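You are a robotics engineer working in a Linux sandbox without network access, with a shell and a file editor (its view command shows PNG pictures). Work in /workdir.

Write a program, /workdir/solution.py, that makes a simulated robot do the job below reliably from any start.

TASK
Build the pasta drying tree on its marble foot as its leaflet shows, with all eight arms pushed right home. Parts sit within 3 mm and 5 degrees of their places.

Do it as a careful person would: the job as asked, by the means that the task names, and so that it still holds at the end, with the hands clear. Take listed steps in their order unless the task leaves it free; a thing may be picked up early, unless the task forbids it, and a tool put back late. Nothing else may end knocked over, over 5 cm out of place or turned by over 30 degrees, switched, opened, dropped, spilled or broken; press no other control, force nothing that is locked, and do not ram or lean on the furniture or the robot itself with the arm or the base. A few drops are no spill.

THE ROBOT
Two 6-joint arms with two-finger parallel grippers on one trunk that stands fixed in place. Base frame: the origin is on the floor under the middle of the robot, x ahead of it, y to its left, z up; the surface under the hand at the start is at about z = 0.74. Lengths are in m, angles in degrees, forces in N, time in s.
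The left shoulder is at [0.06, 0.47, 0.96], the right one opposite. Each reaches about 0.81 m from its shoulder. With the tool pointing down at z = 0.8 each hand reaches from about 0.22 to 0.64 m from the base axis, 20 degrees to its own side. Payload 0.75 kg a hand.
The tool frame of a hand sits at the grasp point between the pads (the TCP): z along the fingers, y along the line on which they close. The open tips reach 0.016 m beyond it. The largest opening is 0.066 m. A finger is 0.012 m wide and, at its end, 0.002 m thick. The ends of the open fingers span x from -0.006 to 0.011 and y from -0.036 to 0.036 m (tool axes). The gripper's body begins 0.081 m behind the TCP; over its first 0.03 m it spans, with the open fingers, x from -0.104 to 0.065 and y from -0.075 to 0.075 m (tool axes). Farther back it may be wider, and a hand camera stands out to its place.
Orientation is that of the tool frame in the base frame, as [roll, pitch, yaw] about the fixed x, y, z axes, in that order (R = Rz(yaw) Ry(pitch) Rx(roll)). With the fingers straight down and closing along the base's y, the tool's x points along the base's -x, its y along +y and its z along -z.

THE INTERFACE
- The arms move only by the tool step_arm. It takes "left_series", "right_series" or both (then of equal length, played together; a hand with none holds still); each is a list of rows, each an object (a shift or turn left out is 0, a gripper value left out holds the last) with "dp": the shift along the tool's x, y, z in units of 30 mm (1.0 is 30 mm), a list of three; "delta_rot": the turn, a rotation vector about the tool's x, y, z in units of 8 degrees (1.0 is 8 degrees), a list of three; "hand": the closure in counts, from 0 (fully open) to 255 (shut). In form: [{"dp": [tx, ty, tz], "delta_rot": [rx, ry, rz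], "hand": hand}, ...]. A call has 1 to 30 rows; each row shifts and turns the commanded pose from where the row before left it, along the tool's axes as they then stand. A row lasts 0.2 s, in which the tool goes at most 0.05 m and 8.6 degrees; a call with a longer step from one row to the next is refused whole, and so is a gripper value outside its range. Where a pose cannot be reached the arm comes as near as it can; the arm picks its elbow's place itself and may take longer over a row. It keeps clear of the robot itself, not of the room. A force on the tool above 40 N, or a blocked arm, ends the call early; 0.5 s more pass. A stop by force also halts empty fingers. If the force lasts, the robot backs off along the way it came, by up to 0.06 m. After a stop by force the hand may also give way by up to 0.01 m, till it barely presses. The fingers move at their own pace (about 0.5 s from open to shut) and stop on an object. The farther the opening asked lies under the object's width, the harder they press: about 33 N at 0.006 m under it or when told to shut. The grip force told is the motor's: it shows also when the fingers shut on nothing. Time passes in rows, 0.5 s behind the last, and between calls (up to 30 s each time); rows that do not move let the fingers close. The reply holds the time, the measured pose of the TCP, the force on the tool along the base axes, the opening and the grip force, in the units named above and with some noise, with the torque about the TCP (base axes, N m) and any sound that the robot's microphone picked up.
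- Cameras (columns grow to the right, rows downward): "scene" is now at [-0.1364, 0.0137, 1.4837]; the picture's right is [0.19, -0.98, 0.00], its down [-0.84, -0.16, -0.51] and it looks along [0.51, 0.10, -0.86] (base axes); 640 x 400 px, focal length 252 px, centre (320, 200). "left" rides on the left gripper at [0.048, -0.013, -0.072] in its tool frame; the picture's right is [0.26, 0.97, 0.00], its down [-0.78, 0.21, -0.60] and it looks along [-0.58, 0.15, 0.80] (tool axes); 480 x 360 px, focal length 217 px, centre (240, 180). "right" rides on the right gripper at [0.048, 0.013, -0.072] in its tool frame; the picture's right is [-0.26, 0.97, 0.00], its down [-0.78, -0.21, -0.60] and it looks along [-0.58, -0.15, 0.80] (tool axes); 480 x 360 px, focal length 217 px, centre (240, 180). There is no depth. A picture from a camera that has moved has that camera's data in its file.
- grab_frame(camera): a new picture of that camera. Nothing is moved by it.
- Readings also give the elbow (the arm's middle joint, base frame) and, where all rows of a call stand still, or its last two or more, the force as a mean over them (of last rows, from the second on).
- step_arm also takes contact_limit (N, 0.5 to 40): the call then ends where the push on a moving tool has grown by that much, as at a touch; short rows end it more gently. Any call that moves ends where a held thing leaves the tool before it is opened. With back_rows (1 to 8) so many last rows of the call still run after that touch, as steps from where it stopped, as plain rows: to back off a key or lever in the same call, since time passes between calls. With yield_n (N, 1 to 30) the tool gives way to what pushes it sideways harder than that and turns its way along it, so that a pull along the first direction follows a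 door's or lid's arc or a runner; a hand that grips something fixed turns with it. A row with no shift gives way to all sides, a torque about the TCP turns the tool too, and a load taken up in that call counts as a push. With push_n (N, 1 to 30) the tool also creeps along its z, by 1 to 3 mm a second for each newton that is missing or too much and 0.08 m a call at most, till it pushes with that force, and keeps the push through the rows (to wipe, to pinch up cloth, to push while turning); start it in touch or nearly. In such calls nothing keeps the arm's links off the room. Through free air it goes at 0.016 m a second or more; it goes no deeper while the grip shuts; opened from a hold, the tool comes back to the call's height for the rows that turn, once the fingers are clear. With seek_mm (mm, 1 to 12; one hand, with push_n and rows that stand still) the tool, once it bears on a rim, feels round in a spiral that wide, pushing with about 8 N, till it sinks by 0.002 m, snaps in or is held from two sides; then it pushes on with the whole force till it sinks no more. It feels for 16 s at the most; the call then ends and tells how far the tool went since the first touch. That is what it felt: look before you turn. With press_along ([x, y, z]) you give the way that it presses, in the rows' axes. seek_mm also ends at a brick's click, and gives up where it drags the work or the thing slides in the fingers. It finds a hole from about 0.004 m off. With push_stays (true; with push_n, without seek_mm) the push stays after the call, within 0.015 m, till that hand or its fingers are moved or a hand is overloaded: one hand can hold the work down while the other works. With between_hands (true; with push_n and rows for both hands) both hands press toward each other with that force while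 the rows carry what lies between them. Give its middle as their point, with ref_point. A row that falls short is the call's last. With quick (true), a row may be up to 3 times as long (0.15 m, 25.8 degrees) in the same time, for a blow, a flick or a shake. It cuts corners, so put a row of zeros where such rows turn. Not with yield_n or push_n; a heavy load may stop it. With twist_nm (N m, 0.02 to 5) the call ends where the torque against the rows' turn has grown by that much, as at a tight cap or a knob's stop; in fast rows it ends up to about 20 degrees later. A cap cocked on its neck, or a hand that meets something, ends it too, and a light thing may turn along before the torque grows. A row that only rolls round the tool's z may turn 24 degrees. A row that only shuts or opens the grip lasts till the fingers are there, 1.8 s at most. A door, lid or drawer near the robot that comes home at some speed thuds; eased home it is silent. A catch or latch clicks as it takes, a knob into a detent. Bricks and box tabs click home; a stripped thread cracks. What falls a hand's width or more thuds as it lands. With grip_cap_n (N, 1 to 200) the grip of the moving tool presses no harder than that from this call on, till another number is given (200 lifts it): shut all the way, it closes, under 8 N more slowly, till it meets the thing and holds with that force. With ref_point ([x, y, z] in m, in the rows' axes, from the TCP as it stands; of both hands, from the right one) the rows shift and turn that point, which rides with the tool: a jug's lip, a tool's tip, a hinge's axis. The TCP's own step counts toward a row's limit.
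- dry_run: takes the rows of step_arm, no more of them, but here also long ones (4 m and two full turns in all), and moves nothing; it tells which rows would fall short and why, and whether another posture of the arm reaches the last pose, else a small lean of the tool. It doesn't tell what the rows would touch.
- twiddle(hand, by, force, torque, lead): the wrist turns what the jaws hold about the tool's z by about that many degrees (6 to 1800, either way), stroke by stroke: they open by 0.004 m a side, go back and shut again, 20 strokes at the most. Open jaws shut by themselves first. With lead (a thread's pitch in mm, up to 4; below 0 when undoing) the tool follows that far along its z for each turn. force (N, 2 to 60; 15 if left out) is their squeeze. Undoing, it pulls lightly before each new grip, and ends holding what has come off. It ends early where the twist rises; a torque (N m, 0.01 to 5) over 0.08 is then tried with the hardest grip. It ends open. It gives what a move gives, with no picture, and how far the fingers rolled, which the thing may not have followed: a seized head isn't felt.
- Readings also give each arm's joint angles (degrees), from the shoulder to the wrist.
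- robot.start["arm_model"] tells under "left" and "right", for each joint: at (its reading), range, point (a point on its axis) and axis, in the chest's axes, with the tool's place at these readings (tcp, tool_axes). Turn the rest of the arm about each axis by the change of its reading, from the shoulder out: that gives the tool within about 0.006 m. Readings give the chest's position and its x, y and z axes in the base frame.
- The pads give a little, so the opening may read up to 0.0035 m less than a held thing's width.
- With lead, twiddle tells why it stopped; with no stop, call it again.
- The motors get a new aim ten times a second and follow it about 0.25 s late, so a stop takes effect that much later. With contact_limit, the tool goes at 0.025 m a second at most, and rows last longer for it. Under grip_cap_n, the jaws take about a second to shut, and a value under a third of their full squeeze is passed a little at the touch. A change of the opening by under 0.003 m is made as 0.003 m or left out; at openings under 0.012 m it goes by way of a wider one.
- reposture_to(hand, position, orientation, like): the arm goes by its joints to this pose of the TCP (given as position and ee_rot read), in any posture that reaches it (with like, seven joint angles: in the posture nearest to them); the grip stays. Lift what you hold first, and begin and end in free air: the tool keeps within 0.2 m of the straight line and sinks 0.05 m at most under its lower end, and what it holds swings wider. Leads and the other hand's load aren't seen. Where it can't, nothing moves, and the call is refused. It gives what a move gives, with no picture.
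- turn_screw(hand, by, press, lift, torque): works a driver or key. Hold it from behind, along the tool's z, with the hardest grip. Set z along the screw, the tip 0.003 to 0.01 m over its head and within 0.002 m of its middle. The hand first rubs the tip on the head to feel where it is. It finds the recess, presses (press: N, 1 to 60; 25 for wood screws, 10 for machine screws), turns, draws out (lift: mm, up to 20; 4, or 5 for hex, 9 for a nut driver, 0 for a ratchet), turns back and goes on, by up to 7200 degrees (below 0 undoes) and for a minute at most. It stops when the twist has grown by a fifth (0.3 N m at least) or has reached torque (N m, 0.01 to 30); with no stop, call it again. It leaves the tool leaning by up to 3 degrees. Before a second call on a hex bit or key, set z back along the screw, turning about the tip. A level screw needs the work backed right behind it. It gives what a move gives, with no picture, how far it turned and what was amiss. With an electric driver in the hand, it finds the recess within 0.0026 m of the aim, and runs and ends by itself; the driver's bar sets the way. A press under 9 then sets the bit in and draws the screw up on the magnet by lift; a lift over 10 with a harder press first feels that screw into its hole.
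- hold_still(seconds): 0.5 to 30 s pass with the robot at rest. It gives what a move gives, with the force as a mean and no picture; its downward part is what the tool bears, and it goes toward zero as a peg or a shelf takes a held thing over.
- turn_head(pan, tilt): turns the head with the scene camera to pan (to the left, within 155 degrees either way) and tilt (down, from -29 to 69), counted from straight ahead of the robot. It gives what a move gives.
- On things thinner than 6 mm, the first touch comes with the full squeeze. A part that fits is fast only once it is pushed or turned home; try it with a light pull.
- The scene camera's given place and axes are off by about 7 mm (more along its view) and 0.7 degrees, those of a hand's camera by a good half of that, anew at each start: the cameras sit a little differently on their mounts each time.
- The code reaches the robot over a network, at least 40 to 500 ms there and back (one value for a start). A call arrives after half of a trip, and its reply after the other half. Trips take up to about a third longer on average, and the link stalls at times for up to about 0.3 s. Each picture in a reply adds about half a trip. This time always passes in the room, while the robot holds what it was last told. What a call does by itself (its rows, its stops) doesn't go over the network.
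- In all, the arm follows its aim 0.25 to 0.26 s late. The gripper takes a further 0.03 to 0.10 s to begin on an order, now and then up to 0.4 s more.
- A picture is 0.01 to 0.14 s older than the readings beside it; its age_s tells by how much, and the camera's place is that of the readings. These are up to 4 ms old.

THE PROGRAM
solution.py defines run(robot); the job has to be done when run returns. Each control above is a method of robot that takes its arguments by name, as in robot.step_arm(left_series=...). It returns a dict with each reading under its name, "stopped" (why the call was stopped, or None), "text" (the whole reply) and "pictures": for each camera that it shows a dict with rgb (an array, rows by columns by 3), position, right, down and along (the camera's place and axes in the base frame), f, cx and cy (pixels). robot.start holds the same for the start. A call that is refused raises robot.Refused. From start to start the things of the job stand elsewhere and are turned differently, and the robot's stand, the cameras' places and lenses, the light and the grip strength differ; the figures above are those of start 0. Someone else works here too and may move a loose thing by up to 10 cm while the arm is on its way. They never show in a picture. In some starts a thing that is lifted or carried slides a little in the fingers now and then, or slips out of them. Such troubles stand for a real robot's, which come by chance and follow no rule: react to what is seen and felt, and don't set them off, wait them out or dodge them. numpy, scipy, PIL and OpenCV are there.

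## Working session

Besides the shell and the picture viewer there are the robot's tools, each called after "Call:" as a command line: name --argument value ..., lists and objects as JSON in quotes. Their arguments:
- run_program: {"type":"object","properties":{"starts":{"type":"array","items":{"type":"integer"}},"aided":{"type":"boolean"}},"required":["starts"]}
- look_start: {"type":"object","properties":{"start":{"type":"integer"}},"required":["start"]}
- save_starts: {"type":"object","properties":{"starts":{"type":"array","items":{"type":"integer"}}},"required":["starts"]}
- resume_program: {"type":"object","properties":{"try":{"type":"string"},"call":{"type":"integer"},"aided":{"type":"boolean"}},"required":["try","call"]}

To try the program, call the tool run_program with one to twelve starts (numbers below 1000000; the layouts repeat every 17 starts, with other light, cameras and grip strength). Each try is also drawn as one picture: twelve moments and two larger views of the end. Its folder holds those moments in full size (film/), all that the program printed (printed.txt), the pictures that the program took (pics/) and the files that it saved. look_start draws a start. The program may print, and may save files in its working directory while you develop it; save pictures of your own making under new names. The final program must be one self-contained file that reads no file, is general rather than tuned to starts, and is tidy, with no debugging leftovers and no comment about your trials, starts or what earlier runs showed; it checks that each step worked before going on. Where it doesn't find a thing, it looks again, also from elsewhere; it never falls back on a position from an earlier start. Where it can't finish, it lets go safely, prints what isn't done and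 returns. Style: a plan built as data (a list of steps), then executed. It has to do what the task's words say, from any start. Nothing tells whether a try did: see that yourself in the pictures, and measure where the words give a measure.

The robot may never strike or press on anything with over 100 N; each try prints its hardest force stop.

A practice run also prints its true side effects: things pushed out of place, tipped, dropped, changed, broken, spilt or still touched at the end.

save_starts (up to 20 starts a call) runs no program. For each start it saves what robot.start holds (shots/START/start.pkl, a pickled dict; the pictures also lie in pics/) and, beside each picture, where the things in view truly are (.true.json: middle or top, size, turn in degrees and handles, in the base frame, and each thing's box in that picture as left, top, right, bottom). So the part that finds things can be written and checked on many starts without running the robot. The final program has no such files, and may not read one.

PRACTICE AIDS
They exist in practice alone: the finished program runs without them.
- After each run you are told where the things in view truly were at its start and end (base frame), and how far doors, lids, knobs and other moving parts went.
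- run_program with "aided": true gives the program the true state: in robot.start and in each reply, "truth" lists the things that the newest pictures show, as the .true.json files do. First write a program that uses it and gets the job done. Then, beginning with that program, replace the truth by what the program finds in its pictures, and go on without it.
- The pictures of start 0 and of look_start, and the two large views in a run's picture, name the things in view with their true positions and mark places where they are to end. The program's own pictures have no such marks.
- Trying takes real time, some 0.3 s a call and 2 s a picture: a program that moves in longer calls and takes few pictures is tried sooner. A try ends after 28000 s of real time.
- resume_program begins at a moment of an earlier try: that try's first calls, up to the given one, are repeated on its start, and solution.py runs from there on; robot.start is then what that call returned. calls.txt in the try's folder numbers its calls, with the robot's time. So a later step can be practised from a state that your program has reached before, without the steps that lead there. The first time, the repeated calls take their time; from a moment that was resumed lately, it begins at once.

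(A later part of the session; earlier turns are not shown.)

```bash
cd /workdir && cat dev/endcheck.py && cat > /tmp/end065.txt <<'EOF'
1026: 0.388 0.026 0.76 45; 0.388 0.026 0.838 -135; 0.388 0.026 0.921 -45; 0.388 0.026 0.959 134; 0.388 0.026 0.997 44; 0.388 0.026 1.034 44; 0.469 0.028 0.919; 0.386 0.107 0.919; 0.306 0.024 0.919; 0.39 -0.055 0.919; 0.443 -0.034 0.995; 0.447 0.081 0.995; 0.332 0.085 0.995; 0.329 -0.03 0.995;
1027: 0.325 -0.052 0.76 38; 0.325 -0.052 0.838 128; 0.325 -0.052 0.921 -142; 0.325 -0.052 0.959 -53; 0.325 -0.052 0.997 127; 0.325 -0.052 1.034 37; 0.406 -0.06 0.919; 0.334 0.029 0.919; 0.244 -0.044 0.919; 0.317 -0.133 0.919; 0.374 -0.117 0.995; 0.391 -0.004 0.995; 0.277 0.013 0.995; 0.26 -0.101 0.995;
1028: 0.375 -0.039 0.76 -50; 0.375 -0.039 0.838 -50; 0.375 -0.039 0.921 -50; 0.375 -0.04 0.959 40; 0.375 -0.04 0.997 -140; 0.375 -0.04 1.034 -140; 0.456 -0.044 0.919; 0.38 0.042 0.919; 0.294 -0.034 0.919; 0.37 -0.121 0.919; 0.426 -0.103 0.995; 0.438 0.011 0.995; 0.324 0.024 0.995; 0.312 -0.091 0.995;
1029: 0.424 -0.01 0.76 -44; 0.424 -0.01 0.838 46; 0.424 -0.01 0.921 -43; 0.424 -0.01 0.959 46; 0.424 -0.011 0.997 -44; 0.424 -0.011 1.034 46; 0.505 -0.006 0.919; 0.42 0.071 0.919; 0.342 -0.015 0.919; 0.428 -0.092 0.919; 0.482 -0.067 0.995; 0.48 0.048 0.995; 0.366 0.046 0.995; 0.367 -0.069 0.995;
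1030: 0.499 0.073 0.76 144; 0.499 0.073 0.838 144; 0.499 0.073 0.921 -34; 0.499 0.073 0.959 -34; 0.499 0.073 0.997 145; 0.499 0.073 1.034 -124; 0.579 0.09 0.919; 0.482 0.153 0.919; 0.419 0.056 0.919; 0.516 -0.006 0.919; 0.566 0.028 0.995; 0.546 0.14 0.995; 0.432 0.119 0.995; 0.455 0.005 0.995;
1031: 0.387 -0.031 0.76 43; 0.387 -0.031 0.838 -48; 0.387 -0.031 0.921 133; 0.387 -0.031 0.959 133; 0.387 -0.031 0.997 132; 0.387 -0.031 1.034 -48; 0.468 -0.031 0.919; 0.387 0.051 0.919; 0.305 -0.031 0.919; 0.387 -0.112 0.919; 0.442 -0.092 0.995; 0.447 0.023 0.995; 0.332 0.029 0.995; 0.326 -0.085 0.995;
1032: 0.392 -0.029 0.76 42; 0.392 -0.029 0.838 42; 0.392 -0.029 0.921 -47; 0.391 -0.029 0.959 -47; 0.391 -0.029 0.997 -137; 0.391 -0.029 1.034 133; 0.473 -0.029 0.919; 0.392 0.054 0.919; 0.31 -0.028 0.919; 0.391 -0.11 0.919; 0.446 -0.089 0.995; 0.452 0.025 0.995; 0.337 0.031 0.995; 0.331 -0.083 0.995;
1033: 0.443 0.053 0.76 141; 0.443 0.053 0.838 51; 0.443 0.053 0.921 -129; 0.443 0.053 0.959 -129; 0.443 0.054 0.997 140; 0.443 0.053 1.034 140; 0.524 0.063 0.919; 0.433 0.134 0.919; 0.362 0.043 0.919; 0.453 -0.028 0.919; 0.505 0.001 0.995; 0.496 0.116 0.995; 0.381 0.106 0.995; 0.392 -0.009 0.995;
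1034: 0.503 0.072 0.76 58; 0.503 0.072 0.838 58; 0.503 0.072 0.921 -32; 0.503 0.072 0.959 -122; 0.503 0.072 0.997 -33; 0.503 0.071 1.034 -123; 0.582 0.092 0.919; 0.482 0.151 0.919; 0.424 0.051 0.919; 0.524 -0.007 0.919; 0.571 0.026 0.995; 0.547 0.14 0.995; 0.435 0.116 0.995; 0.459 0.004 0.995;
1035: 0.426 -0.011 0.76 -46; 0.426 -0.011 0.838 134; 0.426 -0.011 0.921 46; 0.426 -0.011 0.959 -44; 0.426 -0.011 0.997 -45; 0.426 -0.011 1.034 -45; 0.507 -0.008 0.919; 0.423 0.07 0.919; 0.344 -0.014 0.919; 0.429 -0.093 0.919; 0.484 -0.068 0.995; 0.484 0.046 0.995; 0.369 0.046 0.995; 0.368 -0.068 0.995;
1036: 0.437 0.024 0.76 -133; 0.437 0.024 0.838 -44; 0.437 0.024 0.921 -133; 0.437 0.024 0.959 47; 0.437 0.024 0.997 -44; 0.437 0.024 1.034 46; 0.518 0.029 0.919; 0.432 0.106 0.919; 0.355 0.019 0.919; 0.442 -0.057 0.919; 0.496 -0.032 0.995; 0.494 0.082 0.995; 0.379 0.081 0.995; 0.382 -0.035 0.995;
1037: 0.44 0.036 0.76 50; 0.44 0.036 0.838 49; 0.44 0.036 0.921 -130; 0.44 0.036 0.959 -130; 0.44 0.036 0.997 140; 0.44 0.036 1.034 140; 0.521 0.045 0.919; 0.431 0.118 0.919; 0.359 0.027 0.919; 0.449 -0.045 0.919; 0.502 -0.017 0.995; 0.493 0.098 0.995; 0.379 0.089 0.995; 0.388 -0.026 0.995;
EOF
python dev/endcheck.py /tmp/end065.txt; md5sum solution.py final_candidate_4.py
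```

```text
import sys,re,numpy as np
def wrap(a,p): return (a+p/2)%p-p/2
for line in open(sys.argv[1]):
    if not line.strip(): continue
    s,rest=line.split(':',1)
    v=[list(map(float,x.split())) for x in rest.split(';')]
    st=np.array(v[:6]); arms=np.array(v[6:])
    off=np.abs(st[:,:2]-st[0,:2]).max()*1e3
    dz=np.abs(st[:,2]-np.array([.76,.838,.921,.959,.997,1.034])).max()*1e3
    yaw=wrap(st[:,3]-st[0,3],90)
    lo=arms[arms[:,2]<.96]; hi=arms[arms[:,2]>.96]
    d=[np.linalg.norm(lo[:,:2]-st[2,:2],axis=1)*1e3,np.linalg.norm(hi[:,:2]-st[4,:2],axis=1)*1e3]
    h=[np.degrees(np.arctan2(*(a[:,:2]-c[:2]).T[::-1])) for a,c in((lo,st[2]),(hi,st[4]))]
    print(s,len(lo),len(hi),'off %.0f dz %.0f'%(off,dz),'yaw',yaw.astype(int),'arm dist %.1f..%.1f'%(np.min(d),np.max(d)),
      'low-foot %.1f up-foot %.1f'%(np.abs(wrap(h[0]-st[0,3]-45,90)).max(),np.abs(wrap(h[1]-st[0,3],90)).max()))
18ba946cad68effc5fac02ff2fbbc705  solution.py
18ba946cad68effc5fac02ff2fbbc705  final_candidate_4.pyTraceback (most recent call last):
  File "/workdir/dev/endcheck.py", line 7, in <module>
    st=np.array(v[:6]); arms=np.array(v[6:])
                             ~~~~~~~~^^^^^^^
ValueError: setting an array element with a sequence. The requested array has an inhomogeneous shape after 1 dimensions. The detected shape was (9,) + inhomogeneous part.
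```

View /workdir/runs/065_start1032/film.png

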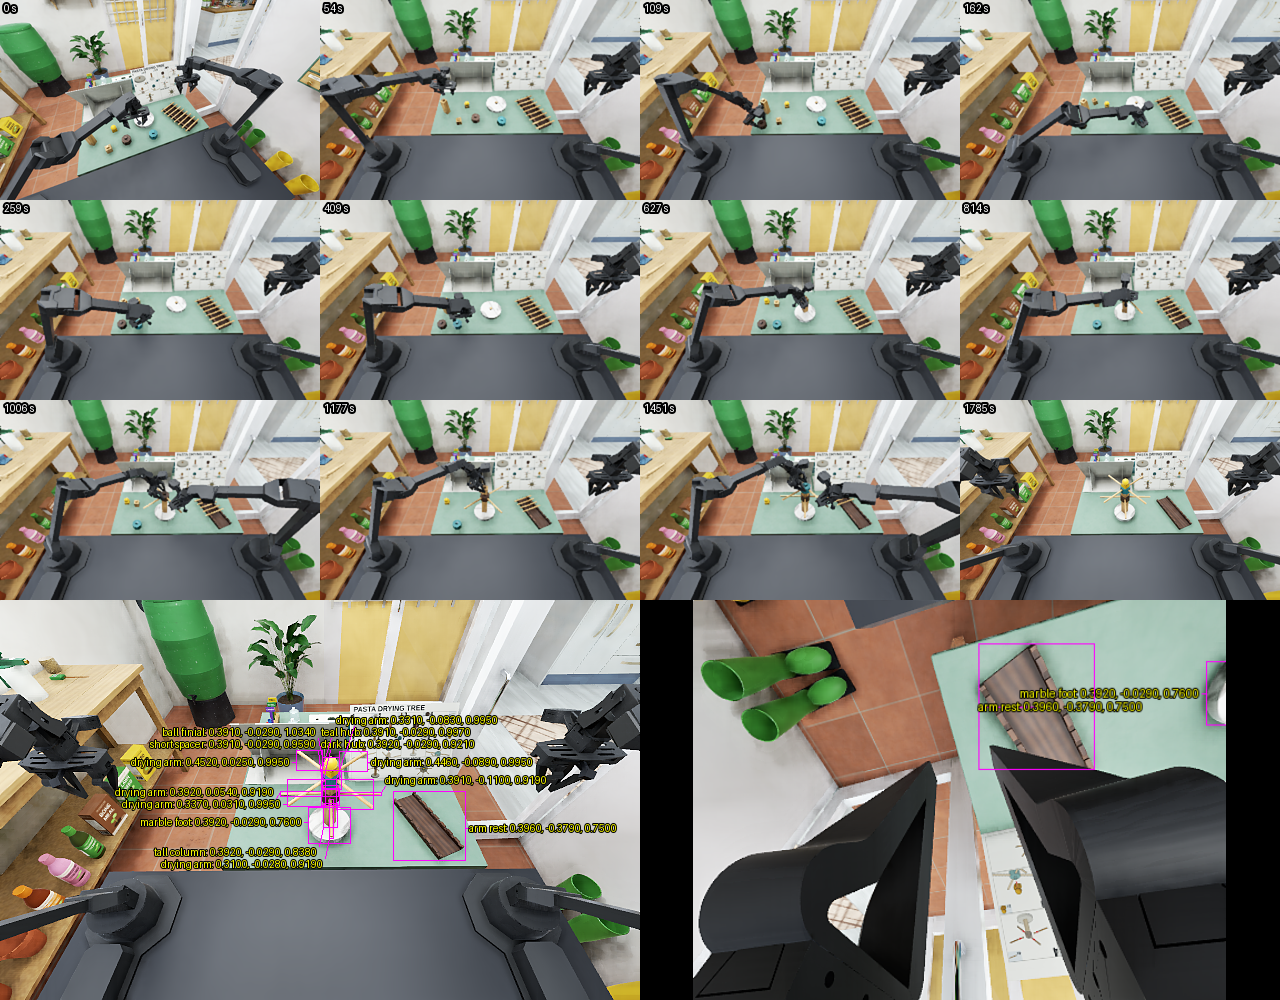

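View /workdir/runs/065_start1036/film.png

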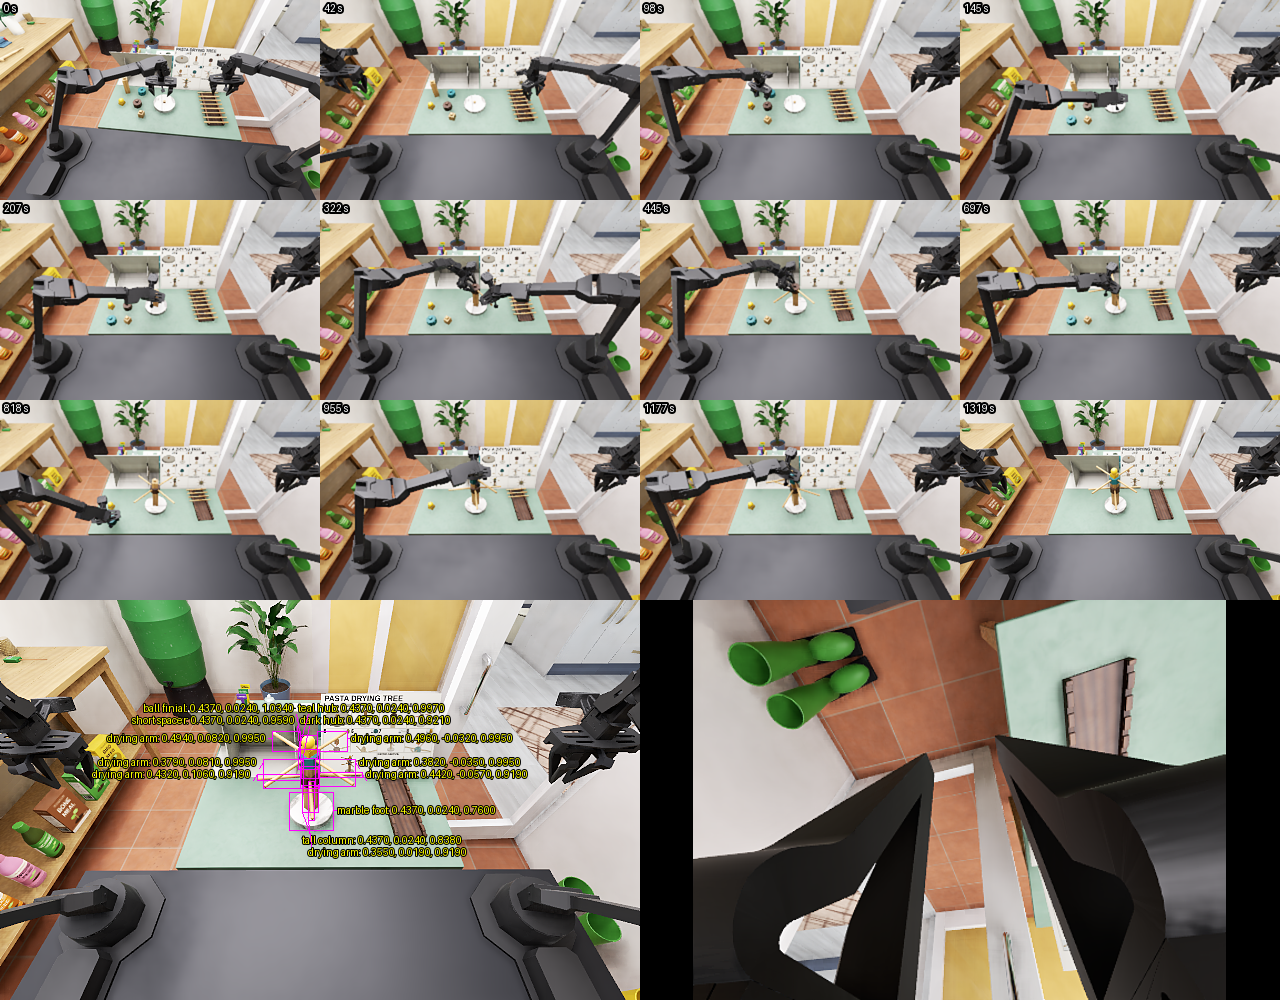

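```bash
cd /workdir && sed -i 's/;$//' /tmp/end065.txt && python dev/endcheck.py /tmp/end065.txt; for s in $(seq 1026 1037); do echo "$s: $(grep -c -i -E 'thud|crack' runs/065_start$s/calls.txt) $(wc -l < runs/065_start$s/calls.txt)"; done; head -c 600 runs/065_start1026/calls.txt
```

```text
1026 4 4 off 0 dz 0 yaw [ 0  0  0 -1 -1 -1] arm dist 80.7..82.0 low-foot 1.4 up-foot 2.5
1027 4 4 off 0 dz 0 yaw [ 0  0  0 -1 -1 -1] arm dist 80.8..81.6 low-foot 1.4 up-foot 2.0
1028 4 4 off 1 dz 0 yaw [0 0 0 0 0 0] arm dist 81.1..82.2 low-foot 1.5 up-foot 1.4
1029 4 4 off 1 dz 0 yaw [0 0 1 0 0 0] arm dist 80.6..82.2 low-foot 2.5 up-foot 0.5
1030 4 4 off 0 dz 0 yaw [0 0 2 2 1 2] arm dist 80.7..81.8 low-foot 3.1 up-foot 3.1
1031 4 4 off 0 dz 0 yaw [ 0 -1  0  0 -1 -1] arm dist 80.7..82.1 low-foot 2.0 up-foot 1.5
1032 4 4 off 1 dz 0 yaw [0 0 1 1 1 1] arm dist 80.7..83.0 low-foot 3.0 up-foot 0.5
1033 4 4 off 1 dz 0 yaw [ 0  0  0  0 -1 -1] arm dist 80.9..81.6 low-foot 1.0 up-foot 1.5
1034 4 4 off 1 dz 0 yaw [ 0  0  0  0 -1 -1] arm dist 81.0..82.1 low-foot 1.9 up-foot 2.1
1035 4 4 off 0 dz 0 yaw [0 0 2 2 1 1] arm dist 80.6..82.1 low-foot 3.1 up-foot 1.5
1036 4 4 off 0 dz 0 yaw [ 0 -1  0  0 -1 -1] arm dist 80.7..82.2 low-foot 1.5 up-foot 1.5
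1037 4 4 off 0 dz 0 yaw [ 0 -1  0  0  0  0] arm dist 80.8..82.5 low-foot 1.3 up-foot 1.0
1026: 0 569
1027: 0 561
1028: 0 588
1029: 0 595
1030: 0 599
1031: 0 580
1032: 0 834
1033: 0 564
1034: 0 588
1035: 0 650
1036: 0 658
1037: 0 583
1 2.2 s reposture_to
2 2.5 s grab_frame
3 4.7 s reposture_to
4 6.3 s reposture_to
5 6.7 s grab_frame
6 8.9 s reposture_to
7 10.4 s turn_head
8 10.8 s grab_frame
9 16.1 s step_arm
10 16.5 s grab_frame
11 20.4 s step_arm
12 20.9 s grab_frame
13 24.1 s step_arm
14 24.4 s grab_frame
15 32.7 s step_arm
16 37.3 s step_arm
17 37.6 s grab_frame
18 45.8 s step_arm
19 46.2 s grab_frame
20 53.2 s step_arm
21 59.9 s step_arm
22 60.3 s grab_frame
23 62.9 s step_arm
24 63.3 s grab_frame
25 65.5 s step_arm
26 67.2 s step_arm
27 69.0 s step_arm
28 70.7 s step_arm
29 73.0 s step_arm
30 74.4 s step_arm
31 76.9 
```

```bash
cd /workdir && grep -n "#" solution.py | cut -c1-170; echo; sed -n 1,14p solution.py; python -m pyflakes solution.py 2>/dev/null | head
```

```text
28:# ---------------------------------------------------------------- geometry
139:# ------------------------------------------------------------------ shapes
250:PLAY = 2.0  # degrees that a part can turn either way on its tenon
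251:DROOP = 1.7  # degrees that an arm sinks in its hole
258:# rests: the tilts at which it can lie on a table; likenesses: other poses in which it looks much the same;
259:# grip: the height and the width at which it is gripped; first_hole: a hub's holes, in degrees from its tenon's faces
276:PAD = shift(-2 * MM, 0, 10 * MM)  # the middle of the finger pads, in the tool frame
277:APPROACH, LIFT = 75 * MM, 30 * MM  # the straight ways in to a grasp and up from it
279:# A finger in the tool frame (mm, y outward from its pad): its hulls, and the edges that its camera sees.
309:# ---------------------------------------------------------------- pictures
327:        self.glare = cv2.erode(self.rgb.min(2), np.ones((5, 5))) > 243  # no edge can show here
329:        self.chance = 0.52  # the share of a shape's edges that may be found where it is not
465:# ------------------------------------------------------------------ belief
544:    tints = ()  # the table top's colours as this camera has shown them
556:        self.end = shift(0, 0, -HALF_ARM * self.is_arm)  # the end that goes into the fit
559:        self.origin = self.gripped = None  # its pose in the room and in the hand when it was picked up
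560:        self.absences = 0  # how often in a row it was not seen in its place
561:        self.sought = False  # whether it has been looked for since it was lost
562:        self.misses = self.presses = 0  # how often it failed to go in, and was pressed again
646:            return [(abs(tilt - 35) / 10 + (behind / 17) ** 2 + rise,  # held far from its middle, it sags
716:# ------------------------------------------------------------------- sight
949:        inside &= (view.rgb[..., 1] < 245) | (paint > 0.5)  # glare hides the colour
1016:# -------------------------------------------------------------------- arms
1038:        self.load = self.gripped = None  # what it holds, and at which width
1179:        if self.linkage.read[2] < 43:  # near full stretch, a small miss is a large one in the joints
1187:# -------------------------------------------------------------- free space
1278:# --------------------------------------------------------------- work cell
1280:MISSES = 4  # after so many tries at its fit, a part is put down and gripped anew
1492:# ---------------------------------------------------------------- handling
1515:            blind = 4 * ramp(abs(rear[1] / rear[2]), 0.65, 0.85) * part.is_arm  # its rear end tells how far it slides
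1655:        arm.linkage.parent.blur(spread(15, 0))  # the hands may be mistaken about each other, and so about the rack
1718:            if part.is_arm:  # the rim of its hole could be taken for its tip
1744:# ---------------------------------------------------------------- building
1746:SPAN = 0.16  # the radius that the fitted arms sweep
1747:TWIST = 2.35  # degrees by which a tenon is twisted when it turns the foot
1756:        self.tries = 0  # at fitting an arm, since the left hand last took the hub
1791:        brink = ramp(spots[:, 0] - self.table.front, 0.14, 0.08)  # an arm that slips here may fall off the table
1873:        if part.is_arm:  # however it has swung in the fingers, what it is laid on will level it
2051:            if self.left.load is hub:  # let go while twisted, the tree would spring back and jolt its arms loose
2102:# -------------------------------------------------------------------- plan
2150:        except Exception as trouble:  # whatever stops a step, the hands must not be left holding something

"""Builds the pasta drying tree: foot, column, dark hub, four arms, spacer, teal hub, four arms, finial.

The parts are found by laying their shapes over the pictures. One filter holds their poses together with the errors
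of the arms and cameras. The steps are listed in PLAN, at the end.
"""
from collections import Counter, namedtuple
from itertools import combinations, product, zip_longest

import cv2
import numpy as np
from scipy.sparse.csgraph import dijkstra
from scipy.spatial import ConvexHull

MM = 0.001
```

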